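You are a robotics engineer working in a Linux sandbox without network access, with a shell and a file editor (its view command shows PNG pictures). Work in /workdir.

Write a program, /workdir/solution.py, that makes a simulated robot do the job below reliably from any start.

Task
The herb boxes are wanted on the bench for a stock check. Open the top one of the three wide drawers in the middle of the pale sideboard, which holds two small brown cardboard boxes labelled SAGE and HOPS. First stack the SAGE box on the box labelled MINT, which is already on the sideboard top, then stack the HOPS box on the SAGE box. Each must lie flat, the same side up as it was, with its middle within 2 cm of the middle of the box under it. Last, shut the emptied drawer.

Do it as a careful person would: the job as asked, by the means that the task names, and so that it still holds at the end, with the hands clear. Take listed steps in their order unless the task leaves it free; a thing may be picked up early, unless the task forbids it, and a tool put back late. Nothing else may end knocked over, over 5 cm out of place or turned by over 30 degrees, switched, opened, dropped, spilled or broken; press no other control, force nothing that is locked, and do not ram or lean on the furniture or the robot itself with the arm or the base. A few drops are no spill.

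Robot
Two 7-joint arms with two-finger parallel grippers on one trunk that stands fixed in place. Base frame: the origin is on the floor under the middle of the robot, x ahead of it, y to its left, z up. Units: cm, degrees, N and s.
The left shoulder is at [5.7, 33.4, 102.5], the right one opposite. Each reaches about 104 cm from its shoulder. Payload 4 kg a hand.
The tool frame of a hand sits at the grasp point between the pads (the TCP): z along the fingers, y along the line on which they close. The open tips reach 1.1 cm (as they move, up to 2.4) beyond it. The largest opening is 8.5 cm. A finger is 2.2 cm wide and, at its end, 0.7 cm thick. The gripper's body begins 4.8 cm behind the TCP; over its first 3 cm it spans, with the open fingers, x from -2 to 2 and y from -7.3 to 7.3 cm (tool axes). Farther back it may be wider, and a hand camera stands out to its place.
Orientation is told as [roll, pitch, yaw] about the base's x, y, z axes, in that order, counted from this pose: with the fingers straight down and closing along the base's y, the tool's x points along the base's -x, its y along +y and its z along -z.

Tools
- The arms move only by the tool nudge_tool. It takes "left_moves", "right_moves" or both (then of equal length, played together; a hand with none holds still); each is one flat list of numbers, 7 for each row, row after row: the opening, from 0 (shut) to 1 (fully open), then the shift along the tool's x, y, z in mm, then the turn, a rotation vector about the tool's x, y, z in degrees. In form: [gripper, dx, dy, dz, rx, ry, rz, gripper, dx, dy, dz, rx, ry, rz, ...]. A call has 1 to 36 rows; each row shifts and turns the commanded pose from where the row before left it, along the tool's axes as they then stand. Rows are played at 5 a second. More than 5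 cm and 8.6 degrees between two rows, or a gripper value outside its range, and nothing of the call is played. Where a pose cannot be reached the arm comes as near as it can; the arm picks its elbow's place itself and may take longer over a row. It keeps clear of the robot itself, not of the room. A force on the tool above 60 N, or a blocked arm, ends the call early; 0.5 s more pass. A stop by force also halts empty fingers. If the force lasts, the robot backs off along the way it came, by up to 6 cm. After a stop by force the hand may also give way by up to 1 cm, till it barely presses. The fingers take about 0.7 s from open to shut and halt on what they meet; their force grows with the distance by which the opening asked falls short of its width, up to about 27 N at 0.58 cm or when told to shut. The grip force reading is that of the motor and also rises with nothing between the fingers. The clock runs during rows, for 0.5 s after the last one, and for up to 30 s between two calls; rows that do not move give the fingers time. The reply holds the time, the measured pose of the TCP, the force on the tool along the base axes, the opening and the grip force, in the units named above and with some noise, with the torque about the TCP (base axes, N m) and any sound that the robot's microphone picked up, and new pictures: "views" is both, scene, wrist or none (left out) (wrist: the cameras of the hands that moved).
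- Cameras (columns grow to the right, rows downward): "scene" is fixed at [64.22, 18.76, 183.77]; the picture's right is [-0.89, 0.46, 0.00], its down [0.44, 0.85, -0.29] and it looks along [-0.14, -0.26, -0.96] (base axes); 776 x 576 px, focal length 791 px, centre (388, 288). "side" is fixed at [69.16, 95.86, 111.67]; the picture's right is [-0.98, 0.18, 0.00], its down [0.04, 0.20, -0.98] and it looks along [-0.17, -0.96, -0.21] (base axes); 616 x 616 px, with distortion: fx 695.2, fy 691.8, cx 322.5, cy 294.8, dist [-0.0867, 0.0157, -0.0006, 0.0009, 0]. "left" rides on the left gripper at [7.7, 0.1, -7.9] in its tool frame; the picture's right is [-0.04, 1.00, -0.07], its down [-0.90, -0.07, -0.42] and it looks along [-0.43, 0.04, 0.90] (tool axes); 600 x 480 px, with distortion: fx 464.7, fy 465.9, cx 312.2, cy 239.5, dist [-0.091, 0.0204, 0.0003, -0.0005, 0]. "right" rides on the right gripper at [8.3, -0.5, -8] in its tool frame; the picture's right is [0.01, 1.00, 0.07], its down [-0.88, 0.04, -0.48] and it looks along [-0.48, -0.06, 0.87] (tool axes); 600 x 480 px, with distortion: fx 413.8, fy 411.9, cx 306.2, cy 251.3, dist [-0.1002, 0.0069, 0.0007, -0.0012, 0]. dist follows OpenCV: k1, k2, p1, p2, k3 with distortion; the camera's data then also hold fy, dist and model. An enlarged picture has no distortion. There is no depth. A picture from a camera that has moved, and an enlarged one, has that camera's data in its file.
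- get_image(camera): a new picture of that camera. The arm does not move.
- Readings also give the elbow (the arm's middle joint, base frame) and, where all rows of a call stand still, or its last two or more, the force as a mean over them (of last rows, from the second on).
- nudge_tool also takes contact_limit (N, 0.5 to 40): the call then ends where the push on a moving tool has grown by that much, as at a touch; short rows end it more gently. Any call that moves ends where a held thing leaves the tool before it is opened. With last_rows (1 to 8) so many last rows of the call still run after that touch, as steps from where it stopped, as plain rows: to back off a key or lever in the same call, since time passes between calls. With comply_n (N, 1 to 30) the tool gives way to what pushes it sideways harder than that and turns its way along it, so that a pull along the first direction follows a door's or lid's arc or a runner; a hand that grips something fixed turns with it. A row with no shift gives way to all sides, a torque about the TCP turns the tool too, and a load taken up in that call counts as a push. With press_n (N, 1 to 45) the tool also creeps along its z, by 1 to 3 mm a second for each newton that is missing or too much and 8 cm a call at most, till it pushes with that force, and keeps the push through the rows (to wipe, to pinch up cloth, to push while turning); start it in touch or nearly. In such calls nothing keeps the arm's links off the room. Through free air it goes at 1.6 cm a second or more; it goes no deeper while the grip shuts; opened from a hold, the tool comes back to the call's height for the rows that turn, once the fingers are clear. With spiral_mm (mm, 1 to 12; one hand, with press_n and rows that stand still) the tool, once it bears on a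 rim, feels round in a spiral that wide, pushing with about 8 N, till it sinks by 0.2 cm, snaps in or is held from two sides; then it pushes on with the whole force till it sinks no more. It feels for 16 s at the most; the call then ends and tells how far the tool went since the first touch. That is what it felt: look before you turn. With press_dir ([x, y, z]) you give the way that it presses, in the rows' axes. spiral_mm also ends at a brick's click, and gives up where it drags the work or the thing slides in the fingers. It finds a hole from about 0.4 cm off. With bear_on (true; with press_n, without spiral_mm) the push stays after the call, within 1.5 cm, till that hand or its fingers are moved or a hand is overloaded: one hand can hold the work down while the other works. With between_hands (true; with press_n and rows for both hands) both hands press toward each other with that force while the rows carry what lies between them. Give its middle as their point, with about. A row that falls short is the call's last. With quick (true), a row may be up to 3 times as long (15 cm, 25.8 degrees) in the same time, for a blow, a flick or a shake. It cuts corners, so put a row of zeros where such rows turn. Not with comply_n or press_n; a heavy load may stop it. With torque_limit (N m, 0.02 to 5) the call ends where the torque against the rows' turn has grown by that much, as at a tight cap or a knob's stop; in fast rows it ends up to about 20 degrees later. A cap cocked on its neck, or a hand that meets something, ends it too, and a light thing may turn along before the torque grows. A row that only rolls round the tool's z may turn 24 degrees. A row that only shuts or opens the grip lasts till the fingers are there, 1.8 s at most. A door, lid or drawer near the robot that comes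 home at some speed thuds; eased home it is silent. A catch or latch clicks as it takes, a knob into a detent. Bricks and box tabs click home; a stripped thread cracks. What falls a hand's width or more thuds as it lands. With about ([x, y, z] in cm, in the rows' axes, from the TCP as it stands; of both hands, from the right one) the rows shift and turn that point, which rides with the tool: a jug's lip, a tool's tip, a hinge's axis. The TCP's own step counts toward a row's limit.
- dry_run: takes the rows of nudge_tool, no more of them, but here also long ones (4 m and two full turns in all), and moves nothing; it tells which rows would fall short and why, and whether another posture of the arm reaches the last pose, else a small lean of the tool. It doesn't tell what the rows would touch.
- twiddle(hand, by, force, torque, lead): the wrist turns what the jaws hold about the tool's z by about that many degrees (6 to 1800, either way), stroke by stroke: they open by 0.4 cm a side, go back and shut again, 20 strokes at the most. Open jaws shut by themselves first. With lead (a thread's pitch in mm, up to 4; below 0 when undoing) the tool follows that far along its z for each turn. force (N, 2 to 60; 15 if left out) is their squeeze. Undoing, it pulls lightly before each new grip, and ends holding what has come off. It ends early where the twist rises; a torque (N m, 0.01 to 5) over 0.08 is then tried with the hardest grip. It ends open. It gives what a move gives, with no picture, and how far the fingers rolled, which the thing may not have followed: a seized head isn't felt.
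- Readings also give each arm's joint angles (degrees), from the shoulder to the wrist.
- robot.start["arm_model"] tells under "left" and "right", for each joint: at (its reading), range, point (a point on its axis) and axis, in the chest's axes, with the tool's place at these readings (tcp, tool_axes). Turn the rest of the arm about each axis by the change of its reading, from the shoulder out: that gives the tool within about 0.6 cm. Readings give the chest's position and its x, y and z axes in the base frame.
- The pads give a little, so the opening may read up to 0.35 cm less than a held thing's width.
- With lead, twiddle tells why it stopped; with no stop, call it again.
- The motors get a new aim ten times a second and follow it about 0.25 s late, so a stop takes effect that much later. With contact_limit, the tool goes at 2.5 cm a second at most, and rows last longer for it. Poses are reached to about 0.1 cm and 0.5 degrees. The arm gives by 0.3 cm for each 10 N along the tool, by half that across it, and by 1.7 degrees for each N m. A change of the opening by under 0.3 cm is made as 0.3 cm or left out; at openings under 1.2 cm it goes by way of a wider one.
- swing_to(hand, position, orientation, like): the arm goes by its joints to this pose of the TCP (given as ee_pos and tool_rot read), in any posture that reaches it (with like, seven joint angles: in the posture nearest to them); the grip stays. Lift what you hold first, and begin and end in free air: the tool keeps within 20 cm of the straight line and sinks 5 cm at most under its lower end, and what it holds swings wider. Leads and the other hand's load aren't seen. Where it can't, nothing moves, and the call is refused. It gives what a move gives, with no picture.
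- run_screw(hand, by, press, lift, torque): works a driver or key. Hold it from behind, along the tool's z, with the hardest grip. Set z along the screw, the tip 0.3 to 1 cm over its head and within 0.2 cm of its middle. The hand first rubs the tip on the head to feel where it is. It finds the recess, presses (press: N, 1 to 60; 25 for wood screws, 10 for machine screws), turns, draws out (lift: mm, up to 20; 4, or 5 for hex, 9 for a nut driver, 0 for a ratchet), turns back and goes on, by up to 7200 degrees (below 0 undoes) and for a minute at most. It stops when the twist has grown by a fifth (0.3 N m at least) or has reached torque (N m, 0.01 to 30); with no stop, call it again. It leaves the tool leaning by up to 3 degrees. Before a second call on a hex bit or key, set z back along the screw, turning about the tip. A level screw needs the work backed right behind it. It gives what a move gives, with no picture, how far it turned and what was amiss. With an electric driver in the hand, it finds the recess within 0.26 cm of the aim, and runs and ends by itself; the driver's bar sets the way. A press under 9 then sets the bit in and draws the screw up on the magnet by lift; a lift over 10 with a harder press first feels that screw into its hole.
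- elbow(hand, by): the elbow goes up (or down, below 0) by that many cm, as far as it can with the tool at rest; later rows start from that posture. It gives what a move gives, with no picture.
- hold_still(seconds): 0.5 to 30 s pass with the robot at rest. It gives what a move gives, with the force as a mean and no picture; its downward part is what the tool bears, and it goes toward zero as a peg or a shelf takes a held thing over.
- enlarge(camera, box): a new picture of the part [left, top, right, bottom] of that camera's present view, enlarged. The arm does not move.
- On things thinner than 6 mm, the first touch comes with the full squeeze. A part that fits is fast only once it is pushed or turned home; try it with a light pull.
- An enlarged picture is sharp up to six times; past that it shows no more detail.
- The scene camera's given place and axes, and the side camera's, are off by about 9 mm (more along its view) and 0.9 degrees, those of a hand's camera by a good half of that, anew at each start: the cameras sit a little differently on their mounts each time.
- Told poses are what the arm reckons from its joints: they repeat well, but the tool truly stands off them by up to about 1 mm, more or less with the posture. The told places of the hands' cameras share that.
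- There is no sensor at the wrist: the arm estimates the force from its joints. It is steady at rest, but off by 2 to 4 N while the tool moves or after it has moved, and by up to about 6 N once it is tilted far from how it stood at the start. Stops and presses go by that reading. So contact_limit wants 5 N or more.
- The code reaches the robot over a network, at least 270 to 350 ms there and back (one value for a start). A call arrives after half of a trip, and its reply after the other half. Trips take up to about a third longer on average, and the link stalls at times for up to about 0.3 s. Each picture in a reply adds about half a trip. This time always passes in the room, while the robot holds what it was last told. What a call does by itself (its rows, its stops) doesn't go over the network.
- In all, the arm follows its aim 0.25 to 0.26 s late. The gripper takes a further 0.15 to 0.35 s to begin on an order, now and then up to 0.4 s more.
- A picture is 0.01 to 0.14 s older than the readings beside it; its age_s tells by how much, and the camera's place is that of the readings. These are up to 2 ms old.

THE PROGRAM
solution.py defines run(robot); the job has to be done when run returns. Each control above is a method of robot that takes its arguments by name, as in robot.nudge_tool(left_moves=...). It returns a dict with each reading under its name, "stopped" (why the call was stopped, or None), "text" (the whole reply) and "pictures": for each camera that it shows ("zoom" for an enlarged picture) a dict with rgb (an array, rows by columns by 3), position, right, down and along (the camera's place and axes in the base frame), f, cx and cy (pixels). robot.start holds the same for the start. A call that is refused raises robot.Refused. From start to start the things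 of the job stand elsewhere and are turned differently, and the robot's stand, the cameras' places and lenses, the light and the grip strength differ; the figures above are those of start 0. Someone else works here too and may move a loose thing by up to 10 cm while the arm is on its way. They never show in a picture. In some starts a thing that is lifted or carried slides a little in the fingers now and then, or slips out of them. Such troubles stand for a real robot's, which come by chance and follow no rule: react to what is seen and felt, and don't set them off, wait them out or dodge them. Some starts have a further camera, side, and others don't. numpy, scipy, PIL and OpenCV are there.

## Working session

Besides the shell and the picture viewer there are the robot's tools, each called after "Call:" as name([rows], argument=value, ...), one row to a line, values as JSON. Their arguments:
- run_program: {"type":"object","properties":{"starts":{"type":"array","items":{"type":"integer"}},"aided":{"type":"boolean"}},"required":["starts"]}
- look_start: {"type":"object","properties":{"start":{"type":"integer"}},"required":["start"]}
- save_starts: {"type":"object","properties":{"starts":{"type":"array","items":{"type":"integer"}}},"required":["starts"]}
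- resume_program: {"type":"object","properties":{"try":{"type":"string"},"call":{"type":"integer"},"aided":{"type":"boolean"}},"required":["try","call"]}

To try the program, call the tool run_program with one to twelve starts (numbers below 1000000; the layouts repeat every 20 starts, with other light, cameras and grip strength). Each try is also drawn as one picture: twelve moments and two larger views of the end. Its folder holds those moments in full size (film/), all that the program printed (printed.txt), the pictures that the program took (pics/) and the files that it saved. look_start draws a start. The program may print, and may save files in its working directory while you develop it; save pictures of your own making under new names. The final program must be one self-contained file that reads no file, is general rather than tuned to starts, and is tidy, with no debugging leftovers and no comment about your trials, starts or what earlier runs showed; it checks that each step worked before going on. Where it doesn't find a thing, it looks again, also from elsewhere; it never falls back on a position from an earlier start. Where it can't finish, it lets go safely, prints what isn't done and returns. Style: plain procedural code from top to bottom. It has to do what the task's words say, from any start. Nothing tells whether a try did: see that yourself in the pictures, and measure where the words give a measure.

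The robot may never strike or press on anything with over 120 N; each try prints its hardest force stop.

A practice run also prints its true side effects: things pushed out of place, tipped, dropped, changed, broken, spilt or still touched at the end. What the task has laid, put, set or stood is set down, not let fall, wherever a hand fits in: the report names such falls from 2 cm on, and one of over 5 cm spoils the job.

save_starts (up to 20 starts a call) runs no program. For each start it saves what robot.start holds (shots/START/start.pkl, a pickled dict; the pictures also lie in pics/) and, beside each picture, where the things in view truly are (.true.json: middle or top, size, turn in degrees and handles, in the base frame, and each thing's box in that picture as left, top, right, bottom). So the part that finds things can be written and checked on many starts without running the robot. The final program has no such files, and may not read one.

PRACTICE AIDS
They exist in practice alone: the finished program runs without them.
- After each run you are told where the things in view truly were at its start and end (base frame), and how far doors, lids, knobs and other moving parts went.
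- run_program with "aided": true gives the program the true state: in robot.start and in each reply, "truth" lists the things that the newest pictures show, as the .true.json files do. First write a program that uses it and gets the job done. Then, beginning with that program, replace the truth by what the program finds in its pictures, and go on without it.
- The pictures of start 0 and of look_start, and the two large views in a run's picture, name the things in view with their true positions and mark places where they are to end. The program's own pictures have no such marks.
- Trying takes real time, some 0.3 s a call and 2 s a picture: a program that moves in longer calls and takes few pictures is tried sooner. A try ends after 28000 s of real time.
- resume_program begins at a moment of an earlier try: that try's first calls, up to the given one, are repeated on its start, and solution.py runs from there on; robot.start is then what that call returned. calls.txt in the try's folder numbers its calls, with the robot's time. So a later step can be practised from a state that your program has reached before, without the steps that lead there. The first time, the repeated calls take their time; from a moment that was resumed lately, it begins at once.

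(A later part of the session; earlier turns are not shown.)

```bash
cd /workdir && cat src/50_plan.py src/60_task.py dev/wrap.py dev/build.sh
```

```text
# ---------------------------------------------------------------- planning to move a box

def grasps(hand, box, others):
    """The ways in which the hand can take the box, the best first."""
    frame, size = upright(box)
    options = []
    for quarter, pitch, roll, slide in itertools.product(range(4), range(-60, 46, 15), (0, -8, 8, -16, 16),
                                                         (0, -1.2, 1.2)):
        length, width = size[quarter % 2], size[1 - quarter % 2]
        depth = 1.3 - 4 * np.sin(np.radians(abs(roll)))
        sine, cosine = np.sin(np.radians(pitch)), np.cos(np.radians(pitch))
        # The box's nearest corner must stay out of the knuckles.
        back = max(0, length / 2 * abs(sine) + slide * sine + depth * cosine - 2.3)
        at = frame @ turn(z=90 * quarter) @ shift(slide, 0, size[2] / 2 - depth)
        leaning = turn(y=-pitch) @ FINGERS_DOWN @ shift(z=-back)
        pose = at @ turn(x=roll) @ leaning
        if stretch(hand, pose) > 72 or (roll and width > 7):
            continue
        cost = 2.5 * (width > 7) + 0.17 * abs(roll) + (pitch / 40) ** 2 + 1.5 * (pitch > 30) + 0.6 * abs(slide)
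        for play, extra in (2.6, 0), (1.3, 1.2):
            opening = min(WIDEST, width + play + 3 * np.sin(np.radians(abs(roll))))
            room = clearance(hand, [pose, pose @ shift(z=-3), pose @ shift(z=-6)], hand_points(opening), others,
                             foot(box))
            if room > 0.45:
                options.append({"cost": cost + extra + 3 * max(0, 1.6 - room), "pose": pose, "opening": opening,
                                "width": width, "held": inverse(at @ leaning) @ box})
            if room > 1.2 or width > 7:
                break
    return sorted(options, key=lambda option: option["cost"])


def way_up(hand, grasp, box, others, height):
    """The way by which the hand comes down to the box and takes it up to this height, from the top; or None."""
    pose = grasp["pose"]
    near = pose @ shift(z=-6)
    x, y, _ = on_board(near[:3, 3])
    tops = [(x, y)]
    if in_drawer(box):
        tops = [(np.clip(x, rim + 5 - state["open"], -rim), y * part) for rim in (9, 13) for part in (0.8, 0.3)]
    corners = block_points(box_block())
    start = apply(inverse(pose) @ box, corners)
    if clearance(hand, [pose @ shift(z=-2), pose @ shift(z=-4)], start, others, foot(box)) < -0.25:
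        return None
    points = np.r_[hand_points(grasp["opening"]), apply(grasp["held"], corners)]
    ways = []
    for x, y in tops:
        top = standing_at(pose, [*apply(state["board"], [x, y, 0])[:2], max(height, near[2, 3] + 2)])
        ways.append((clearance(hand, steps_along([near, top], 3)[1:] + [top], points, others), [top, near, pose]))
    room, way = max(ways, key=lambda option: min(option[0], 3))
    return way if room > 0.7 else None


def plan_move(hand, name, goals):
    """The best grasp and path that put the box into one of the goals, given as (cost, pose); or None."""
    box = state["boxes"][name]
    others = [pose for other, pose in state["boxes"].items() if other != name]
    height = max([pose[2, 3] + upright(pose)[1][2] / 2 for pose in others] + [state["board"][2, 3] + TOP_Z]) + 3
    corners = block_points(box_block())
    best = None
    for grasp in grasps(hand, box, others):
        for cost, goal in sorted(goals, key=lambda option: option[0]):
            cost += grasp["cost"]
            if best and cost >= best["total"]:
                break
            place = goal @ inverse(grasp["held"])
            if place[2, 2] > -0.45 or stretch(hand, shift(z=3) @ place) > 72:
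                continue
            opened = hand_points(min(WIDEST, grasp["width"] + 1.8))
            room = clearance(hand, [place, place @ shift(z=-3), place @ shift(z=-7)], opened, others, foot(goal))
            cost += 2 * max(0, 1.2 - room) + 0.3 * max(0, stretch(hand, place) - 68)
            if room < 0.45 or (best and cost >= best["total"]):
                continue
            if "way" not in grasp:
                grasp["way"] = way_up(hand, grasp, box, others, height + grasp["pose"][2, 3] - foot(box))
                grasp["joints"] = grasp["way"] and posture(hand, grasp["way"][0])
                if grasp["joints"] is not None:
                    down_and_up = steps_along(grasp["way"] + grasp["way"][1::-1], 3)
                    grasp["joints"] = follow(hand, grasp["joints"], down_and_up)
            if grasp["joints"] is None:
                break
            carry = way_across(hand, grasp["joints"], grasp["way"][0], place,
                               np.r_[hand_points(grasp["width"]), apply(grasp["held"], corners)], others)
            if carry:
                best = dict(grasp, total=cost, goal=goal, carry=carry)
    dbg("plan", name, best and (round(best["total"], 2), best["width"], best["opening"], show(best["pose"]), "held", show(best["held"]), "goal", show(best["goal"])))  # DEV
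    return best


def way_across(hand, joints, start, place, points, others):
    """The low way by which the loaded hand gets from the start to just over the place; or None."""
    hover = shift(z=3) @ place
    for rise in 0, 5:
        high = standing_at(hover, [*hover[:2, 3], max(hover[2, 3], start[2, 3]) + rise])
        way = [standing_at(start, [*start[:2, 3], high[2, 3]]), high, hover]
        steps = steps_along([start, *way], 3)
        if follow(hand, joints, steps + [place]) is not None and clearance(hand, steps, points, others) > 1.2:
            return way
    return None


def goals_on(under):
    """Poses on the middle of this box, the squarer with it the cheaper."""
    return [(3.5 * abs(np.sin(np.radians(yaw))) ** 0.7, under @ shift(z=BOX[2]) @ turn(z=yaw))
            for yaw in range(0, 360, 15)]


# ---------------------------------------------------------------- handling a box

def holding(hand, width):
    return abs(reading(hand, "grip_width") - width) < 0.9


def feel_way(hand, goal, step, limit=7):
    """Creeps toward the goal till something firm is in the way; tells whether it got there."""
    for _ in range(3):
        before = tool(hand)
        if glide(hand, goal, step=step, contact_limit=limit):
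            return True
        if distance(before, tool(hand)) < 0.5 or distance(tool(hand), goal) < 1.2:
            break
    return False


def pick_up(hand, name, plan):
    """Takes the box up as planned, if it still lies there; tells whether the hand has it."""
    top, near, pose = plan["way"]
    box = state["boxes"][name]
    if not travel(hand, top):
        return False
    grip(hand, plan["opening"])
    if glide(hand, near, step=2):
        view = look(hand)
        seen = track_label(view, name, box)
        if seen is not None:
            seen = state["boxes"][name] = settled(view, seen)
            if distance(seen, box) < 0.8 and np.linalg.norm(turn_between(seen, box)) < 6:
                pose = seen @ inverse(box) @ pose
                glide(hand, pose @ shift(z=-4.5), step=1)
                if feel_way(hand, pose, 0.4) or distance(tool(hand), pose) < 0.7:
                    grip(hand, 0)
                    if holding(hand, plan["width"]):
                        if glide(hand, near, step=1) and glide(hand, top, step=2) and holding(hand, plan["width"]):
                            return True
                        dbg("LOST")  # DEV
                        look(hand)  # DEV
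                        return False
                    grip(hand, plan["opening"])
                glide(hand, near, step=1)
    glide(hand, top)
    return False


def put_down(hand, name, plan, under):
    look(hand)  # DEV
    if under:
        view = look_closely(OTHER[hand], state["boxes"][under][:3, 3], 14)
        track_label(view, under, state["boxes"][under], 12)
    if not glide(hand, *plan["carry"], step=2):
        dbg("LOST")  # DEV
        look(hand)  # DEV
        return
    track_label(look(hand), name, tool(hand) @ plan["held"])  # DEV
    dbg("expected", show(tool(hand) @ plan["held"]))  # DEV
    look_closely(OTHER[hand], plan["goal"][:3, 3], 10)  # DEV
    place = plan["goal"] @ inverse(plan["held"])
    feel_way(hand, shift(z=-1) @ place, 0.2)
    grip(hand, plan["width"] + 1.8)
    state["boxes"][name] = plan["goal"]
    glide(hand, aim(hand) @ shift(z=-7), step=1.2)


def stack_boxes():
    for _ in range(6):
        take_stock()
        hand = state["hand"]
        if not rests_on("SAGE", "MINT"):
            name, under = "SAGE", "MINT"
        elif not rests_on("HOPS", "SAGE"):
            name, under = "HOPS", "SAGE"
        else:
            return
        plan = plan_move(hand, name, goals_on(state["boxes"][under]))
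        if plan is None:
            raise Stuck("no plan")
        if pick_up(hand, name, plan):
            put_down(hand, name, plan, under)
    raise Stuck("too many tries")


# ---------------------------------------------------------------- the drawer

def find_knob(hand):
    """Measures the drawer's opening by its knob, which the hand's camera has in view; tells whether it could."""
    view = look(hand)
    openings = np.arange(-1, TRAVEL + 1, 0.3)
    places = apply(state["board"], np.outer(-openings, [1, 0, 0]))
    likely = knob_evidence(view, places) - 0.004 * np.abs(openings - state["open"])
    pixel = knob_pixel(view, places[likely.argmax()])
    if pixel is None:
        return False
    fit = least_squares(lambda x: miss(view, apply(state["board"], [-x[0], 0, 0]), pixel), [openings[likely.argmax()]])
    dbg("knob", state["open"], fit.x, fit.fun, likely.max())  # DEV
    if np.linalg.norm(fit.fun) > 1.2:
        return False
    state["open"] = fit.x[0]
    return True


def see_opening(hand):
    """Looks down on the knob, from other places too if need be, and notes how far the drawer is open."""
    for back, height in (2, 20), (6, 28), (-6, 34), (0, 40):
        x = max(-state["open"] - back, 24 - state["board"][0, 3])
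        if travel(hand, state["board"] @ tool_pose([x, 0, height], 0, 8, 15 * SIDE[hand])) and find_knob(hand):
            return
    raise Stuck("the drawer's knob was lost from sight")


def pull_knob(hand, opening):
    """Takes the knob and draws the drawer out to this opening."""
    grasp = knob_grasp()
    grip(hand, WIDEST)
    if not travel(hand, grasp @ shift(z=-12)):
        return
    glide(hand, grasp @ shift(z=-4), step=2)
    feel_way(hand, grasp, 0.5, 10)
    grip(hand, 0)
    if holding(hand, KNOB_WIDTH):
        outward = -state["board"][:3, 0]
        glide(hand, shift(*outward * (opening - state["open"])) @ aim(hand), step=1.2, comply_n=12)
        state["open"] += (tool(hand)[:3, 3] - grasp[:3, 3]) @ outward
    grip(hand, WIDEST)
    glide(hand, aim(hand) @ shift(z=-4), shift(z=8) @ aim(hand) @ shift(z=-4), step=2)


def hook_front(hand, opening):
    """Draws the drawer further out with the shut fingertips behind its front's upper edge."""
    grip(hand, 0)
    behind = state["board"] @ tool_pose([FRONT_X[1] + 3 - state["open"], 0, FRONT_TOP_Z])
    if travel(hand, shift(z=8) @ behind) and feel_way(hand, behind, 0.5, 10):
        glide(hand, behind @ shift(x=opening - state["open"] + 1.9), step=0.8)
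        state["open"] = FRONT_X[1] + 1.1 - on_board(tool(hand)[:3, 3])[0]
        glide(hand, aim(hand) @ shift(x=-2), step=1)
    glide(hand, shift(z=8) @ aim(hand))
    grip(hand, WIDEST)


def open_drawer():
    """Opens the drawer as far as its runners and the robot's own trunk allow."""
    hand = state["hand"]
    room = state["board"][0, 3] - PLATE_X
    wanted = min(TRAVEL - 0.6, room - 3)
    by_knob = min(wanted, room - 16)
    for _ in range(6):
        if state["open"] > wanted - 1.2:
            return
        if state["open"] < min(14, by_knob - 2):
            pull_knob(hand, by_knob)
        else:
            hook_front(hand, wanted)
        see_opening(hand)
    raise Stuck("the drawer did not come open")


def shut_drawer():
    """Pushes the drawer home with the shut fingertips on its front, over the knob."""
    hand = state["hand"]
    for limit in 12, 25, 40:
        see_opening(hand)
        grip(hand, 0)
        start = state["board"] @ tool_pose([-state["open"] - 2, 0, 10], 0, 25 if state["open"] > 12 else 40)
        nearly = state["board"] @ tool_pose([-2, 0, 10], 0, 40)
        if travel(hand, shift(z=11) @ start) and glide(hand, start, step=1.5):
            glide(hand, nearly, step=1.2)
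            glide(hand, shift(*state["board"][:3, 0] * 3.5) @ nearly, step=0.25, contact_limit=limit)
            state["open"] = max(0.0, -on_board(tool(hand)[:3, 3])[0])
            glide(hand, shift(*state["board"][:3, 0] * -4) @ aim(hand), step=1.5)
        grip(hand, WIDEST)
        see_opening(hand)
        if state["open"] < 0.4:
            return
    raise Stuck("the drawer did not go home")


def run(robot):
    state.clear()
    state.update(robot=robot, boxes={}, aim={}, spine={}, width=dict.fromkeys(SIDE, WIDEST),
                 mount=dict.fromkeys(SIDE, np.eye(4)))
    take_reply(robot.start)
    state["lens"] = {hand: as_view(hand, robot.start["pictures"][hand]) for hand in SIDE}
    state["bracket"] = {hand: inverse(tool(hand)) @ state["lens"][hand]["told"] for hand in SIDE}
    joints = {hand: arm_pose(hand, np.zeros(7))[2] for hand in SIDE}
    state["shoulder"] = {hand: np.r_[places[0, :2], places[1, 2]] for hand, places in joints.items()}
    try:
        find_sideboard()
        dbg("board", show(state["board"]), state["open"])  # DEV
        work_with("left" if state["board"][1, 3] > 0 else "right")
        dbg("mint", show(state["boxes"]["MINT"]))  # DEV
        measure_sideboard(state["hand"])
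        dbg("board", show(state["board"]), state["open"])  # DEV
        open_drawer()
        stack_boxes()
        shut_drawer()
        print("Done")
    except Stuck as reason:
        print("Not done:", reason)


# ---- development wrapper
import pickle, time
np.set_printoptions(precision=2,suppress=True,linewidth=200)
class Spy:
    def __init__(s,r): s.r=r; s.start=r.start; s.Refused=r.Refused; s.log=[]; s.n=0; s.truth=r.start.get('truth'); s.keep('start',{},r.start)
    def keep(s,name,kw,r):
        if r.get('truth') is not None and r.get('pictures'): s.truth=r['truth']
        import inspect
        who='>'.join(f.function for f in inspect.stack(0)[2:][::-1] if f.function in globals() and f.function not in('run','play'))
        e={k:v for k,v in r.items() if k not in('pictures',)}
        e['pictures']={c:{k:(cv2.imencode('.png',np.ascontiguousarray(v))[1] if k=='rgb' else v) for k,v in p.items()} for c,p in (r.get('pictures') or {}).items()}
        s.log.append(dict(n=s.n,name=name,kw=kw,reply=e,who=who,tag=state.get('tag'),board=state.get('board'),open=state.get('open')))
        h=kw.get('hand') or ('left' if 'left_moves' in kw else 'right' if 'right_moves' in kw else None)
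        if h and h+'_ee_pos' in r:
            ex={k:v for k,v in r.items() if not k.startswith(('left_','right_','chest')) and 'allow a turn' not in k and k not in('text','pictures','truth','clock','stopped','arm_model')}
            s.out(s.n,who,name,h,{k:v for k,v in kw.items() if k in('contact_limit','comply_n','press_n')} or '','t',r['clock'],r[h+'_ee_pos'],r[h+'_tool_rot'],'F',r[h+'_force'],'w',r[h+'_grip_width'],r[h+'_grasp_force'],'q',np.round(r[h+'_joint angles']).astype(int),('like',np.round(kw['like']).astype(int)) if 'like' in kw else '',('STOP',r['stopped']) if r['stopped'] else '',ex or '')
        elif r.get('pictures'):
            s.out(s.n,who,name,kw,[(o['centre'],o.get('yaw'),o.get('tilt')) if 'herb' in o['name'] else o['now'] for o in r.get('truth') or [] if 'herb' in o['name'] or 'top side' in o['name']])
    def out(s,*a):
        with open('log.txt','a') as f: print(*a,file=f)
    def __getattr__(s,name):
        def call(**kw):
            s.n+=1
            try: r=getattr(s.r,name)(**kw)
            except s.Refused as e:
                s.out(s.n,name,'REFUSED',e); raise
            s.keep(name,kw,r); return r
        return call
def dbg(*a): state['robot'].out('   #',*a)
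_run=run
def run(robot):
    spy=Spy(robot); t=time.process_time()
    try: _run(spy)
    finally:
        pickle.dump(spy.log,open('log.pkl','wb')); spy.out('cpu',time.process_time()-t)
def show(T): return str(np.r_[T[:3,3],Rotation.from_matrix(T[:3,:3]).as_euler('xyz',degrees=True)].round(2).tolist())
cd /workdir
if [ "$1" = final ]; then cat src/*.py | grep -v '# DEV$' > solution.py; else cat src/*.py dev/wrap.py $1 > solution.py; fi
python3 -c "import ast;ast.parse(open('solution.py').read())"; wc -l solution.py
```

```bash
cd /workdir && ls runs/005_start4 runs/005_start4/pics | head -80; cat runs/005_start4/log.txt | cut -c1-330
```

```text
runs/005_start4:
calls.txt
film
film.png
log.pkl
log.txt
pics
printed.txt
solution.py

runs/005_start4/pics:
000_left.json
000_left.png
000_right.json
000_right.png
000_scene.json
000_scene.png
002_left.json
002_left.png
005_right.json
005_right.png
008_zoom.json
008_zoom.png
011_zoom.json
011_zoom.png
014_zoom.json
014_zoom.png
017_zoom.json
017_zoom.png
020_zoom.json
020_zoom.png
023_zoom.json
023_zoom.png
024_left.json
024_left.png
027_left.json
027_left.png
040_left.json
040_left.png
052_left.json
052_left.png
055_left.json
055_left.png
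056_zoom.json
056_zoom.png
060_left.json
060_left.png
068_left.json
068_left.png
069_zoom.json
069_zoom.png
071_left.json
071_left.png
072_zoom.json
072_zoom.png
079_left.json
079_left.png
080_zoom.json
080_zoom.png
085_left.json
085_left.png
092_left.json
092_left.png
093_zoom.json
093_zoom.png
095_left.json
095_left.png
096_zoom.json
096_zoom.png
103_left.json
103_left.png
104_zoom.json
104_zoom.png
105_zoom.json
105_zoom.png
107_zoom.json
107_zoom.png
109_left.json
109_left.png
112_left.json
0  start {} [5.35, ([84.4, 6.9, 63.3], 4.0, 0), ([76.7, 4.7, 87.8], -117.0, 0), ([86.1, -3.2, 63.3], 11.0, 0)]
1 find_sideboard>swing swing_to left  t 3.8 [32.98, 22.04, 114.02] [-4.6, -6.5, 20.3] F [1.7, -1.8, -0.3] w 8.53 0.1 q [ 23  -9   0  98   1  83 137] ('like', array([ 23,  -9,   0,  98,   1,  83, 137]))  {'head pan, tilt': [-1.8, 53.3]}
2 find_sideboard>look get_image {'camera': 'left'} [5.35, ([84.4, 6.9, 63.3], 4.0, 0), ([76.7, 4.7, 87.8], -117.0, 0), ([86.1, -3.2, 63.3], 11.0, 0)]
3 find_sideboard>swing swing_to right  t 6.7 [33.02, -22.01, 113.96] [4.6, -6.8, -20.2] F [-1.4, 2.4, -0.2] w 8.53 0.1 q [ 22  -9  -1  98   1  83 137] ('like', array([ 23,  -9,   0,  98,   1,  83, 137]))  {'head pan, tilt': [-1.8, 53.3]}
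4 find_sideboard>look get_image {'camera': 'right'} [5.35, ([84.4, 6.9, 63.3], 4.0, 0), ([76.7, 4.7, 87.8], -117.0, 0), ([86.1, -3.2, 63.3], 11.0, 0)]
   # board [61.36, 0.75, 73.23, 0.0, 0.0, -6.38] 5.6722626926281166
5 work_with>stand_by>travel>swing swing_to right  t 13.2 [45.39, -33.79, 119.19] [-0.5, 67.9, -136.9] F [-2.3, 0.3, 0.7] w 8.53 0.2 q [-36  -1  12 117 -69  82 114] ('like', array([-48,  -1,   0, 117, -69,  82, 115]))  {'head pan, tilt': [-1.8, 53.3]}
6 work_with>calibrate>search_top>look_closely enlarge {'camera': 'right', 'box': [142, 56, 395, 309]} [5.35, ([84.4, 6.9, 63.3], 4.0, 0), ([76.7, 4.7, 87.8], -117.0, 0), ([86.1, -3.2, 63.3], 11.0, 0)]
7 work_with>calibrate>face_point>travel>swing swing_to left  t 22.6 [71.96, 4.32, 105.34] [-0.1, -14.9, -11.0] F [-1.4, -0.8, 1.4] w 8.53 0.1 q [ 25  53  -1  23   4  89 166] ('like', array([ 25,  53,   0,  23,   4,  89, 167]))  {'head pan, tilt': [-1.8, 53.3]}
8 work_with>calibrate>look_closely enlarge {'camera': 'left', 'box': [151, 62, 383, 295]} [5.35, ([84.4, 6.9, 63.3], 4.0, 0), ([76.7, 4.7, 87.8], -117.0, 0), ([86.1, -3.2, 63.3], 11.0, 0)]
9 work_with>calibrate>face_point>travel>swing swing_to left  t 28.8 [72.55, 5.79, 99.41] [-24.8, 0.0, 78.8] F [1.2, -1.7, -0.2] w 8.53 0.0 q [25 42  1 59  6 55 74] ('like', array([25, 42,  0, 59,  7, 55, 74]))  {'head pan, tilt': [-1.8, 53.3]}
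10 work_with>calibrate>look_closely enlarge {'camera': 'left', 'box': [118, 30, 414, 325]} [5.35, ([84.4, 6.9, 63.3], 4.0, 0), ([76.7, 4.7, 87.8], -117.0, 0), ([86.1, -3.2, 63.3], 11.0, 0)]
11 work_with>calibrate>face_point>travel>swing swing_to left  t 40.6 [61.6, 7.06, 100.36] [-0.4, 55.0, 168.3] F [0.8, -2.3, 0.5] w 8.53 0.0 q [  31   23   -5  115  116   23 -131] ('like', array([  34,   22,    0,  115,  118,   21, -134]))  {'head pan, tilt': [-1.8, 53.3]}
12 work_with>calibrate>look_closely enlarge {'camera': 'left', 'box': [158, 69, 374, 286]} [5.35, ([84.4, 6.9, 63.3], 4.0, 0), ([76.7, 4.7, 87.8], -117.0, 0), ([86.1, -3.2, 63.3], 11.0, 0)]
13 work_with>calibrate>face_point>travel>swing swing_to left  t 47.6 [70.68, 4.49, 100.83] [24.7, 4.3, -110.3] F [0.2, -0.4, -0.4] w 8.53 0.0 q [ 27  40   0  60   8  55 -98] ('like', array([ 27,  40,   0,  60,   8,  55, -99]))  {'head pan, tilt': [-1.8, 53.3]}
14 work_with>calibrate>look_closely enlarge {'camera': 'left', 'box': [132, 44, 402, 314]} [5.35, ([84.4, 6.9, 63.3], 4.0, 0), ([76.7, 4.7, 87.8], -117.0, 0), ([86.1, -3.2, 63.3], 11.0, 0)]
15 work_with>calibrate>travel>swing swing_to left  t 60.7 [41.44, 2.98, 113.29] [-1.6, -7.9, 3.7] F [-0.3, -1.1, -0.2] w 8.53 0.1 q [ 41  16  -3  72   6  85 132] ('like', array([ 43,  16,   0,  72,   5,  85, 133]))  {'head pan, tilt': [-1.8, 53.3]}
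16 work_with>calibrate>look_closely enlarge {'camera': 'right', 'box': [209, 144, 321, 256]} [5.35, ([84.4, 6.9, 63.3], 4.0, 0), ([76.7, 4.7, 87.8], -117.0, 0), ([86.1, -3.2, 63.3], 11.0, 0)]
   # track MINT left [76.13, 4.35, 88.72, 0.84, 0.12, -116.64] (np.float64(0.02168590351951267), {'SAGE': 0.16557809710502625, 'HOPS': -0.13839028775691986, 'MINT': 0.9878151416778564})
   # track MINT left [76.57, 4.33, 88.88, 0.52, -0.06, -116.73] (np.float64(0.02273647127060337), {'SAGE': 0.16583357751369476, 'HOPS': -0.1281997114419937, 'MINT': 0.9880848526954651})
   # track MINT left [76.09, 5.15, 88.56, 0.32, -0.02, -116.63] (np.float64(0.022766338717534793), {'SAGE': 0.16921617090702057, 'HOPS': -0.1400558352470398, 'MINT': 0.9876025915145874})
   # track MINT left [76.05, 5.15, 88.64, 0.28, 0.11, -116.63] (np.float64(0.018805026361706136), {'SAGE': 0.17645390331745148, 'HOPS': -0.13024920225143433, 'MINT': 0.98897784948349})
   # track MINT right [77.51, 3.82, 87.42, 0.54, -0.45, -117.4] (np.float64(0.029345335163926265), {'SAGE': 0.1845211684703827, 'HOPS': -0.10692691057920456, 'MINT': 0.9887023568153381})
   # mounts [ 0.    0.29 -0.17  1.03  0.06  0.06  0.16 -0.37 -0.08 -0.29  0.15 -0.59 -0.13] res [0.61 0.36 0.42 0.68 0.3 ]
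   # mint [76.73, 4.62, 87.74, 0.0, 0.0, -116.8]
17 measure_sideboard>look get_image {'camera': 'left'} [5.35, ([84.4, 6.9, 63.3], 4.0, 0), ([76.7, 4.7, 87.8], -117.0, 0), ([86.1, -3.2, 63.3], 11.0, 0)]
18 measure_sideboard>travel>swing swing_to left  t 69.7 [47.95, 2.28, 82.46] [-0.1, -39.8, -6.4] F [0.8, -2.5, 1.6] w 8.53 0.0 q [ 50  38  -2 123 110  30  30] ('like', array([ 52,  38,   0, 123, 110,  29,  29]))  {'head pan, tilt': [-1.8, 53.3]}
19 measure_sideboard>look get_image {'camera': 'left'} [5.35, ([84.4, 6.9, 63.3], 4.0, 0), ([76.7, 4.7, 87.8], -117.0, 0), ([86.1, -3.2, 63.3], 11.0, 0)]
   # board [62.08, 0.72, 71.21, 0.0, 0.0, -6.19] 5.552330162470909
20 open_drawer>pull_knob>travel>swing swing_to left  t 71.6 [48.8, 2.19, 80.45] [0.0, -39.8, -6.4] F [0.6, -1.6, 0.8] w 8.53 0.0 q [ 52  41   1 122 115  29  24] ('like', array([ 51,  41,   0, 122, 115,  30,  24]))  {'head pan, tilt': [-1.8, 53.3]}
21 open_drawer>pull_knob>glide nudge_tool left  t 73.2 [53.98, 1.63, 74.36] [0.0, -39.8, -6.4] F [-0.9, -2.8, 1.5] w 8.53 0.0 q [ 45  52  -1 114 125  31  19]   {'head pan, tilt': [-1.8, 53.3]}
22 open_drawer>pull_knob>feel_way>glide nudge_tool left {'contact_limit': 10} t 75.8 [56.48, 1.32, 71.31] [-0.1, -39.8, -6.4] F [-0.9, -1.5, 1.3] w 8.53 0.0 q [ 42  57  -2 110 128  31  18]   {'head pan, tilt': [-1.8, 53.3]}
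23 open_drawer>pull_knob>grip nudge_tool left  t 77.7 [56.48, 1.44, 71.36] [0.1, -39.8, -6.3] F [-0.5, -0.2, 0.8] w 3.4 27.7 q [ 42  57  -2 110 128  31  19]   {'head pan, tilt': [-1.8, 53.3]}
24 open_drawer>pull_knob>glide nudge_tool left {'comply_n': 12} t 82.3 [35.23, 3.69, 71.37] [-0.9, -40.6, -5.6] F [15.3, -3.3, 1.1] w 3.4 28.0 q [ 59  59 -16 135 122  59  -6]   {'head pan, tilt': [-1.8, 53.3]}
25 open_drawer>pull_knob>grip nudge_tool left  t 84.5 [35.18, 3.69, 71.39] [-0.9, -40.6, -5.7] F [1.2, -2.4, 0.8] w 8.53 0.0 q [ 58  59 -16 135 122  59  -6]   {'head pan, tilt': [-1.8, 53.3]}
26 open_drawer>pull_knob>glide nudge_tool left  t 86.6 [31.97, 4.05, 82.41] [-1.1, -40.1, -6.0] F [0.3, -2.1, -0.7] w 8.53 0.2 q [ 61  36 -21 139 101  50  12]   {'head pan, tilt': [-1.8, 53.3]}
27 open_drawer>see_opening>travel>glide nudge_tool left  t 89.9 [37.82, 3.26, 105.23] [-0.8, -39.4, -6.6] F [-0.4, -2.6, -0.8] w 8.53 0.0 q [ 43   4 -23 116  48  49  91]   {'head pan, tilt': [-1.8, 53.3]}
28 open_drawer>see_opening>travel>swing swing_to left  t 92.9 [33.33, 3.84, 91.14] [-2.0, -7.7, 9.0] F [-0.2, -1.0, 1.8] w 8.53 0.1 q [ 50  18  -2 113   9  44 114] ('like', array([ 51,  18,   0, 113,   8,  44, 114]))  {'head pan, tilt': [-1.8, 53.3]}
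29 open_drawer>see_opening>find_knob>look get_image {'camera': 'left'} [26.64, ([63.2, 9.1, 63.3], 4.0, 0), ([76.7, 4.7, 87.8], -117.0, 0), ([64.9, -1.0, 63.3], 11.0, 0)]
   # knob 26.914316591582004 [26.83] [-0.05 -0.01] 0.7087412220598805
30 open_drawer>hook_front>grip nudge_tool left  t 95.8 [33.34, 3.83, 91.21] [-2.1, -7.8, 9.0] F [0.0, -1.2, 1.8] w 0.0 20.3 q [ 50  18  -2 113   9  44 114]   {'head pan, tilt': [-1.8, 53.3]}
31 open_drawer>hook_front>travel>swing swing_to left  t 98.4 [42.49, 2.9, 91.52] [0.0, 0.1, -6.3] F [-0.6, -0.8, -0.6] w 0.0 20.6 q [ 37  30  -4  92   2  58 145] ('like', array([ 40,  29,   0,  93,   0,  58, 147]))  {'head pan, tilt': [-1.8, 53.3]}
32 open_drawer>hook_front>feel_way>glide nudge_tool left {'contact_limit': 10} t 102.5 [42.44, 2.87, 83.52] [0.0, 0.1, -6.3] F [0.6, -0.1, 0.3] w 0.0 20.0 q [ 38  36  -2  98   2  46 145]   {'head pan, tilt': [-1.8, 53.3]}
33 open_drawer>hook_front>glide nudge_tool left  t 105.7 [34.22, 3.74, 83.53] [-0.3, -0.7, -5.9] F [16.8, -2.2, 0.0] w 0.0 18.2 q [ 44  30  -4 112   3  38 137]   {'head pan, tilt': [-1.8, 53.3]}
34 open_drawer>hook_front>glide nudge_tool left  t 107.1 [35.23, 3.61, 83.45] [0.0, 0.1, -6.3] F [-1.7, -0.7, 0.4] w 0.0 19.6 q [ 42  31  -4 110   3  40 138]   {'head pan, tilt': [-1.8, 53.3]}
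35 open_drawer>hook_front>glide nudge_tool left  t 108.5 [35.25, 3.68, 91.54] [-0.1, 0.0, -6.3] F [0.5, -0.6, -0.1] w 0.0 20.4 q [ 42  23  -4 104   2  53 140]   {'head pan, tilt': [-1.8, 53.3]}
36 open_drawer>hook_front>grip nudge_tool left  t 110.5 [35.24, 3.64, 91.53] [0.0, 0.1, -6.3] F [0.5, -0.5, 0.2] w 8.53 0.0 q [ 42  23  -4 104   2  53 139]   {'head pan, tilt': [-1.8, 53.3]}
37 open_drawer>see_opening>travel>swing swing_to left  t 113.3 [27.02, 4.53, 91.2] [-2.2, -7.7, 8.8] F [-0.4, -0.9, 0.4] w 8.53 0.1 q [ 58  13  -2 120  10  42 105] ('like', array([ 59,  13,   0, 120,   9,  42, 105]))  {'head pan, tilt': [-1.8, 53.3]}
38 open_drawer>see_opening>find_knob>look get_image {'camera': 'left'} [33.42, ([56.5, 9.8, 63.3], 4.0, 0), ([76.7, 4.7, 87.8], -117.0, 0), ([58.1, -0.3, 63.3], 11.0, 0)]
   # knob 33.22381563390563 [33.62] [-0.07 -0.02] 0.6987741339765099
39 stack_boxes>take_stock>travel>swing swing_to left  t 116.7 [43.62, 2.76, 95.19] [0.8, 5.8, 4.1] F [-2.3, 0.2, -0.3] w 8.53 0.0 q [ 36  32  -2  82  -2  72 140] ('like', array([ 37,  32,   0,  81,  -3,  72, 140]))  {'head pan, tilt': [-1.8, 53.3]}
40 stack_boxes>take_stock>look get_image {'camera': 'left'} [33.42, ([56.5, 9.8, 63.3], 4.0, 0), ([76.7, 4.7, 87.8], -117.0, 0), ([58.1, -0.3, 63.3], 11.0, 0)]
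41 stack_boxes>take_stock>look_closely enlarge {'camera': 'right', 'box': [179, 113, 352, 286]} [33.42, ([56.5, 9.8, 63.3], 4.0, 0), ([76.7, 4.7, 87.8], -117.0, 0), ([58.1, -0.3, 63.3], 11.0, 0)]
   # track MINT right [76.69, 4.56, 87.79, 0.28, -0.15, -116.86] (np.float64(0.03411490585450755), {'SAGE': 0.18328167498111725, 'HOPS': -0.1113339439034462, 'MINT': 0.9852055311203003})
   # stock {'HOPS': '[57.77, -0.48, 63.81, 0.0, 0.0, 10.52]', 'SAGE': '[56.16, 9.56, 63.81, 0.0, 0.0, 3.73]', 'MINT': '[76.34, 4.13, 88.21, 0.0, 0.0, -116.86]'}
   # plan SAGE (np.float64(3.25), np.float64(7.5), 8.5, '[56.17, 9.46, 64.68, -180.0, -30.0, 93.73]', 'held', '[-0.35, 0.0, 0.81, 150.0, 0.0, 90.0]', 'goal', '[76.34, 4.13, 92.21, 0.0, 0.0, -116.86]')
42 stack_boxes>pick_up>travel>swing swing_to left  t 134.4 [49.61, 6.18, 96.08] [0.2, 30.0, -86.1] F [-0.5, -0.4, -1.6] w 8.53 0.0 q [  44   47    2   57   19   97 -138] ('like', array([  43,   48,    0,   57,   20,   98, -138]))  {'head pan, tilt': [-1.8, 53.3]}
43 stack_boxes>pick_up>glide nudge_tool left  t 138.0 [56.37, 6.53, 69.83] [0.2, 30.0, -86.1] F [-2.2, -1.4, -0.3] w 8.53 0.1 q [  40   73    4   51   18   77 -140]   {'head pan, tilt': [-1.8, 53.3]}
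44 stack_boxes>pick_up>look get_image {'camera': 'left'} [33.42, ([56.5, 9.8, 63.3], 4.0, 0), ([76.7, 4.7, 87.8], -117.0, 0), ([58.1, -0.3, 63.3], 11.0, 0)]
   # track SAGE left [56.47, 9.69, 63.42, -1.52, -0.16, 3.64] (np.float64(0.09723741090863049), {'SAGE': 0.9555301070213318, 'HOPS': 0.16771256923675537, 'MINT': 0.16050036251544952})
45 stack_boxes>pick_up>glide nudge_tool left  t 139.8 [56.57, 7.42, 68.57] [0.2, 30.0, -86.1] F [-0.6, -2.0, -0.1] w 8.53 0.1 q [  40   74    4   52   19   75 -140]   {'head pan, tilt': [-1.8, 53.3]}
46 stack_boxes>pick_up>feel_way>glide nudge_tool left {'contact_limit': 7} t 143.1 [56.43, 9.72, 64.63] [0.2, 30.0, -86.1] F [-0.4, -1.0, -0.7] w 8.53 0.1 q [  38   76    3   56   21   70 -142]   {'head pan, tilt': [-1.8, 53.3]}
47 stack_boxes>pick_up>grip nudge_tool left  t 145.3 [56.46, 9.6, 64.79] [0.3, 30.0, -86.1] F [-1.1, -0.6, 2.9] w 6.89 25.1 q [  38   76    3   55   21   70 -142]   {'head pan, tilt': [-1.8, 53.3]}
48 stack_boxes>pick_up>glide nudge_tool left  t 147.5 [56.29, 6.54, 69.87] [0.3, 29.9, -86.1] F [-0.1, 0.0, -3.2] w 6.85 24.4 q [  40   73    3   52   19   77 -141]   {'head pan, tilt': [-1.8, 53.3]}
49 stack_boxes>pick_up>glide nudge_tool left  t 151.1 [49.57, 6.25, 96.06] [-0.1, 30.0, -86.4] F [-0.3, 0.0, -2.8] w 6.85 24.2 q [  44   48    2   57   19   98 -138]   {'head pan, tilt': [-1.8, 53.3]}
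50 stack_boxes>put_down>look get_image {'camera': 'left'} [33.42, ([49.6, 6.4, 94.6], 4.0, 0), ([76.7, 4.7, 87.8], -117.0, 0), ([58.1, -0.3, 63.3], 11.0, 0)]
51 stack_boxes>put_down>look_closely enlarge {'camera': 'right', 'box': [178, 112, 353, 287]} [33.42, ([49.6, 6.4, 94.6], 4.0, 0), ([76.7, 4.7, 87.8], -117.0, 0), ([58.1, -0.3, 63.3], 11.0, 0)]
   # track MINT right [76.55, 4.38, 87.95, 0.21, -0.31, -116.9] (np.float64(0.03230057961952821), {'SAGE': 0.18279388546943665, 'HOPS': -0.10442398488521576, 'MINT': 0.9862434267997742})
52 stack_boxes>put_down>glide nudge_tool left  t 156.6 [76.23, 4.2, 96.08] [-0.2, 29.9, 152.9] F [-0.8, -1.7, -0.7] w 6.85 24.3 q [  5  52 -39  59  38  49 -15]   {'head pan, tilt': [-1.8, 53.3]}
53 stack_boxes>put_down>look get_image {'camera': 'left'} [33.42, ([76.4, 4.2, 94.6], -117.0, 0), ([76.7, 4.7, 87.8], -117.0, 0), ([58.1, -0.3, 63.3], 11.0, 0)]
   # track SAGE left [75.9, 4.1, 94.25, -10.52, -7.68, -114.81] (np.float64(0.56696687725694), {'SAGE': 0.8516925573348999, 'HOPS': 0.1193295270204544, 'MINT': 0.15610994398593903})
   # expected [76.32, 4.16, 95.21, -0.1, 0.17, -117.0]
54 stack_boxes>put_down>look_closely enlarge {'camera': 'right', 'box': [200, 114, 330, 245]} [33.42, ([76.4, 4.2, 94.6], -117.0, 0), ([76.7, 4.7, 87.8], -117.0, 0), ([58.1, -0.3, 63.3], 11.0, 0)]
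55 stack_boxes>put_down>feel_way>glide nudge_tool left {'contact_limit': 7} t 162.1 [76.24, 4.1, 93.26] [-0.2, 29.9, 153.0] F [-0.1, -2.0, 2.0] w 6.85 24.4 q [  5  53 -37  62  38  45 -16]  ('STOP', "stopped in row 18 (left hand): the force on the tool changed by as much as was asked; the commanded pose now lies on the row's line
56 stack_boxes>put_down>grip nudge_tool left  t 163.7 [76.23, 4.21, 93.23] [-0.2, 29.9, 153.0] F [-0.4, -1.8, 1.1] w 8.53 0.0 q [  5  53 -37  62  38  45 -16]   {'head pan, tilt': [-1.8, 53.3]}
57 stack_boxes>put_down>glide nudge_tool left  t 165.8 [73.05, 5.77, 99.32] [-0.2, 29.9, 153.0] F [0.3, -2.7, 0.6] w 8.53 0.1 q [  2  45 -39  66  35  49 -15]   {'head pan, tilt': [-1.8, 53.3]}
58 stack_boxes>take_stock>travel>swing swing_to left  t 174.6 [43.55, 2.68, 95.2] [1.1, 5.8, 4.1] F [2.0, -0.9, -0.3] w 8.53 0.0 q [ 35  32  -2  81  -2  72 139] ('like', array([ 37,  32,   0,  81,  -3,  72, 140]))  {'head pan, tilt': [-1.8, 53.3]}
59 stack_boxes>take_stock>look get_image {'camera': 'left'} [33.42, ([76.4, 4.2, 91.8], -117.0, 0), ([76.8, 4.7, 87.8], -117.0, 0), ([58.1, -0.3, 63.3], 11.0, 0)]
60 stack_boxes>take_stock>look_closely enlarge {'camera': 'right', 'box': [174, 88, 356, 271]} [33.42, ([76.4, 4.2, 91.8], -117.0, 0), ([76.8, 4.7, 87.8], -117.0, 0), ([58.1, -0.3, 63.3], 11.0, 0)]
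   # track SAGE right [76.23, 3.83, 91.87, 0.25, -1.85, -117.51] (np.float64(0.04249702415975564), {'SAGE': 0.9779093861579895, 'HOPS': 0.17935045063495636, 'MINT': 0.16385047137737274})
   # stock {'HOPS': '[57.8, -0.48, 63.81, 0.0, 0.0, 10.56]', 'SAGE': '[75.9, 3.45, 92.21, 0.0, 0.0, -117.51]', 'MINT': '[76.34, 4.13, 88.21, 0.0, 0.0, -116.86]'}
   # plan HOPS (np.float64(3.38), np.float64(5.5), np.float64(8.1), '[57.46, -0.55, 65.11, 180.0, 30.0, -169.44]', 'held', '[0.35, 0.0, 1.31, 180.0, -30.0, 180.0]', 'goal', '[75.9, 3.45, 96.21, -0.0, 0.0, 17.49]')
61 stack_boxes>pick_up>travel>swing swing_to left  t 180.5 [52.9, -0.36, 100.56] [0.2, -29.8, 10.2] F [-0.8, -1.8, -1.2] w 8.53 0.1 q [ 48  27   0  86  32  55 105] ('like', array([ 49,  27,   0,  86,  32,  55, 105]))  {'head pan, tilt': [-1.8, 53.3]}
62 stack_boxes>pick_up>grip nudge_tool left  t 182.1 [52.85, -0.41, 100.52] [0.1, -30.3, 10.3] F [-0.5, -1.7, -0.3] w 8.13 0.1 q [ 49  27   0  86  32  54 105]   {'head pan, tilt': [-1.8, 53.3]}
63 stack_boxes>pick_up>glide nudge_tool left  t 186.1 [54.4, -1.17, 70.28] [0.1, -30.3, 10.3] F [0.4, -1.6, 1.0] w 8.13 0.1 q [58 58 17 96 47 17 74]   {'head pan, tilt': [-1.8, 53.3]}
64 stack_boxes>pick_up>look get_image {'camera': 'left'} [33.42, ([76.4, 4.2, 91.8], -117.0, 0), ([76.8, 4.7, 87.8], -117.0, 0), ([58.1, -0.3, 63.3], 11.0, 0)]
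   # track HOPS left [58.0, -0.41, 63.31, -0.08, 0.06, 10.77] (np.float64(0.06000513313250631), {'SAGE': 0.20842449367046356, 'HOPS': 0.9679205417633057, 'MINT': -0.06499447673559189})
65 stack_boxes>pick_up>glide nudge_tool left  t 187.9 [54.5, -1.05, 68.97] [0.1, -30.2, 10.9] F [0.6, -0.5, 1.6] w 8.13 0.0 q [59 60 18 96 47 16 73]   {'head pan, tilt': [-1.8, 53.3]}
66 stack_boxes>pick_up>feel_way>glide nudge_tool left {'contact_limit': 7} t 191.1 [56.63, -0.53, 65.1] [0.0, -30.2, 10.9] F [-0.7, -2.3, 1.0] w 8.13 0.0 q [57 66 18 92 48 13 72]   {'head pan, tilt': [-1.8, 53.3]}
67 stack_boxes>pick_up>grip nudge_tool left  t 192.9 [56.69, -0.58, 65.19] [0.1, -30.2, 10.9] F [-0.6, -2.0, 2.6] w 4.77 23.3 q [57 66 18 92 48 14 72]   {'head pan, tilt': [-1.8, 53.3], 'heard': 'crack'}
68 stack_boxes>pick_up>glide nudge_tool left  t 194.9 [54.38, -1.1, 70.31] [0.1, -30.2, 10.3] F [-0.5, -1.8, -1.8] w 4.77 23.2 q [58 58 16 96 48 17 74]   {'head pan, tilt': [-1.8, 53.3]}
69 stack_boxes>pick_up>glide nudge_tool left  t 198.9 [52.87, -0.36, 100.58] [0.1, -30.2, 10.4] F [0.7, -2.4, -1.6] w 4.77 22.9 q [ 48  27  -1  86  33  55 104]   {'head pan, tilt': [-1.8, 53.3]}
70 stack_boxes>put_down>look get_image {'camera': 'left'} [33.42, ([76.4, 4.2, 91.8], -117.0, 0), ([76.8, 4.7, 87.8], -117.0, 0), ([54.5, -0.1, 98.7], 10.0, 0)]
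71 stack_boxes>put_down>look_closely enlarge {'camera': 'right', 'box': [173, 90, 358, 274]} [33.42, ([76.4, 4.2, 91.8], -117.0, 0), ([76.8, 4.7, 87.8], -117.0, 0), ([54.5, -0.1, 98.7], 10.0, 0)]
   # track SAGE right [76.23, 3.82, 91.87, 0.29, -1.89, -117.48] (np.float64(0.04434931892545858), {'SAGE': 0.9764466285705566, 'HOPS': 0.18064923584461212, 'MINT': 0.16488753259181976})
72 stack_boxes>put_down>glide nudge_tool left  t 203.5 [75.54, 3.35, 100.45] [0.0, -30.1, 17.3] F [0.4, -1.1, -1.0] w 4.77 22.9 q [ 32  52  -1  40  25  69 125]   {'head pan, tilt': [-1.8, 53.3]}
73 stack_boxes>put_down>look get_image {'camera': 'left'} [33.42, ([76.4, 4.2, 91.8], -117.0, 0), ([76.8, 4.7, 87.8], -117.0, 0), ([77.1, 3.9, 98.6], 17.0, 0)]
   # track HOPS left None (np.float64(0.8646752719300143), {'SAGE': 0.11488384753465652, 'HOPS': 0.0059188902378082275, 'MINT': -0.15388581156730652})
   # expected [75.88, 3.45, 99.14, -0.0, -0.1, 17.3]
74 stack_boxes>put_down>look_closely enlarge {'camera': 'right', 'box': [196, 91, 334, 228]} [33.42, ([76.4, 4.2, 91.8], -117.0, 0), ([76.8, 4.7, 87.8], -117.0, 0), ([77.1, 3.9, 98.7], 17.0, 0)]
75 stack_boxes>put_down>feel_way>glide nudge_tool left {'contact_limit': 7} t 209.6 [75.55, 3.34, 97.59] [0.0, -30.3, 17.3] F [0.2, -1.0, 2.1] w 4.77 23.1 q [ 32  52  -1  45  26  64 123]  ('STOP', "stopped in row 20 (left hand): the force on the tool changed by as much as was asked; the commanded pose now lies on the row's line,
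76 stack_boxes>put_down>grip nudge_tool left  t 211.4 [75.5, 3.34, 97.49] [0.0, -30.3, 17.3] F [0.6, -0.6, -0.1] w 7.35 0.1 q [ 32  52  -1  45  26  64 123]   {'head pan, tilt': [-1.8, 53.3]}
77 stack_boxes>put_down>glide nudge_tool left  t 213.4 [72.13, 2.3, 103.55] [0.0, -30.3, 17.3] F [0.4, -1.3, -2.0] w 7.35 0.1 q [ 34  47  -1  44  26  70 123]   {'head pan, tilt': [-1.8, 53.3]}
78 stack_boxes>take_stock>grip nudge_tool left  t 215.1 [72.14, 2.27, 103.58] [0.2, -29.8, 17.2] F [-0.2, -1.4, -1.7] w 8.53 0.0 q [ 34  48  -1  43  26  72 124]   {'head pan, tilt': [-1.8, 53.3]}
79 stack_boxes>take_stock>travel>swing swing_to left  t 217.8 [43.51, 2.68, 95.23] [1.2, 5.8, 4.0] F [0.3, -0.9, 0.6] w 8.53 0.1 q [ 36  32  -2  81  -2  72 139] ('like', array([ 37,  32,   0,  81,  -3,  72, 140]))  {'head pan, tilt': [-1.8, 53.3]}
80 stack_boxes>take_stock>look get_image {'camera': 'left'} [33.42, ([76.4, 4.2, 91.8], -117.0, 0), ([76.8, 4.7, 87.8], -117.0, 0), ([77.1, 3.8, 95.8], 17.0, 0)]
81 stack_boxes>take_stock>look_closely enlarge {'camera': 'right', 'box': [169, 63, 362, 256]} [33.42, ([76.4, 4.2, 91.8], -117.0, 0), ([76.8, 4.7, 87.8], -117.0, 0), ([77.1, 3.8, 95.8], 17.0, 0)]
   # track HOPS right [78.97, 5.76, 94.07, -2.27, -2.18, 14.97] (np.float64(0.04821160650198119), {'SAGE': 0.1664292961359024, 'HOPS': 0.9775952696800232, 'MINT': -0.10171225666999817})
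82 stack_boxes>take_stock>look_closely enlarge {'camera': 'right', 'box': [174, 90, 358, 274]} [33.42, ([76.4, 4.2, 91.8], -117.0, 0), ([76.8, 4.7, 87.8], -117.0, 0), ([77.1, 3.8, 95.8], 17.0, 0)]
   # track SAGE right None (np.float64(0.6918855266644522), {'SAGE': 0.059125322848558426, 'HOPS': 0.12644264101982117, 'MINT': -0.1102537140250206})
83 stack_boxes>take_stock>search_top>look_closely enlarge {'camera': 'right', 'box': [156, 71, 401, 316]} [33.42, ([76.4, 4.2, 91.8], -117.0, 0), ([76.8, 4.7, 87.8], -117.0, 0), ([77.1, 3.8, 95.8], 17.0, 0)]
84 stack_boxes>take_stock>search_top>face_point>travel>swing swing_to left  t 228.1 [62.61, 3.62, 113.84] [0.0, -19.9, -12.6] F [-1.2, -1.0, -0.4] w 8.53 0.0 q [ 29  33  -4  48   8  80 161] ('like', array([ 30,  32,   0,  48,   6,  80, 162]))  {'head pan, tilt': [-1.8, 53.3]}
85 stack_boxes>take_stock>search_top>look get_image {'camera': 'left'} [33.42, ([76.4, 4.2, 91.8], -117.0, 0), ([76.8, 4.7, 87.8], -117.0, 0), ([77.1, 3.8, 95.8], 17.0, 0)]
86 stack_boxes>take_stock>search_top>face_point>travel>swing swing_to left  t 245.5 [58.95, 5.46, 107.78] [-0.4, 55.2, 167.5] F [1.6, -3.1, 2.0] w 8.53 0.0 q [ 38  14   0 111  82  21 -97] ('like', array([ 38,  14,   0, 111,  81,  22, -97]))  {'head pan, tilt': [-1.8, 53.3]}
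87 stack_boxes>take_stock>search_top>look get_image {'camera': 'left'} [33.42, ([76.4, 4.2, 91.8], -117.0, 0), ([76.8, 4.7, 87.8], -117.0, 0), ([77.1, 3.8, 95.8], 17.0, 0)]
88 stack_boxes>take_stock>search_top>face_point>travel>swing swing_to left  t 251.1 [60.33, 19.4, 107.77] [0.3, 54.9, 174.0] F [0.4, -3.7, -0.1] w 8.53 0.0 q [  20    8    0  118   92   11 -100] ('like', array([  21,    8,    0,  119,   93,   12, -101]))  {'head pan, tilt': [-1.8, 53.3]}
89 stack_boxes>take_stock>search_top>look get_image {'camera': 'left'} [33.42, ([76.4, 4.2, 91.8], -117.0, 0), ([76.8, 4.7, 87.8], -117.0, 0), ([77.1, 3.8, 95.8], 17.0, 0)]
90 stack_boxes>take_stock>search_top>face_point>travel>swing swing_to left  t 257.3 [57.75, -8.78, 107.72] [-0.6, 55.1, 162.6] F [-0.3, -1.3, 2.0] w 8.53 0.1 q [ 51  24   0  96  71  30 -90] ('like', array([ 51,  23,   0,  97,  71,  29, -90]))  {'head pan, tilt': [-1.8, 53.3]}
91 stack_boxes>take_stock>search_top>look get_image {'camera': 'left'} [33.42, ([76.4, 4.2, 91.8], -117.0, 0), ([76.8, 4.7, 87.8], -117.0, 0), ([77.1, 3.8, 95.8], 17.0, 0)]
   # stock {'HOPS': '[78.97, 5.76, 94.07, -0.0, 0.0, 14.97]', 'MINT': '[76.34, 4.13, 88.21, 0.0, 0.0, -116.86]'}
cpu 34.44649512
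```

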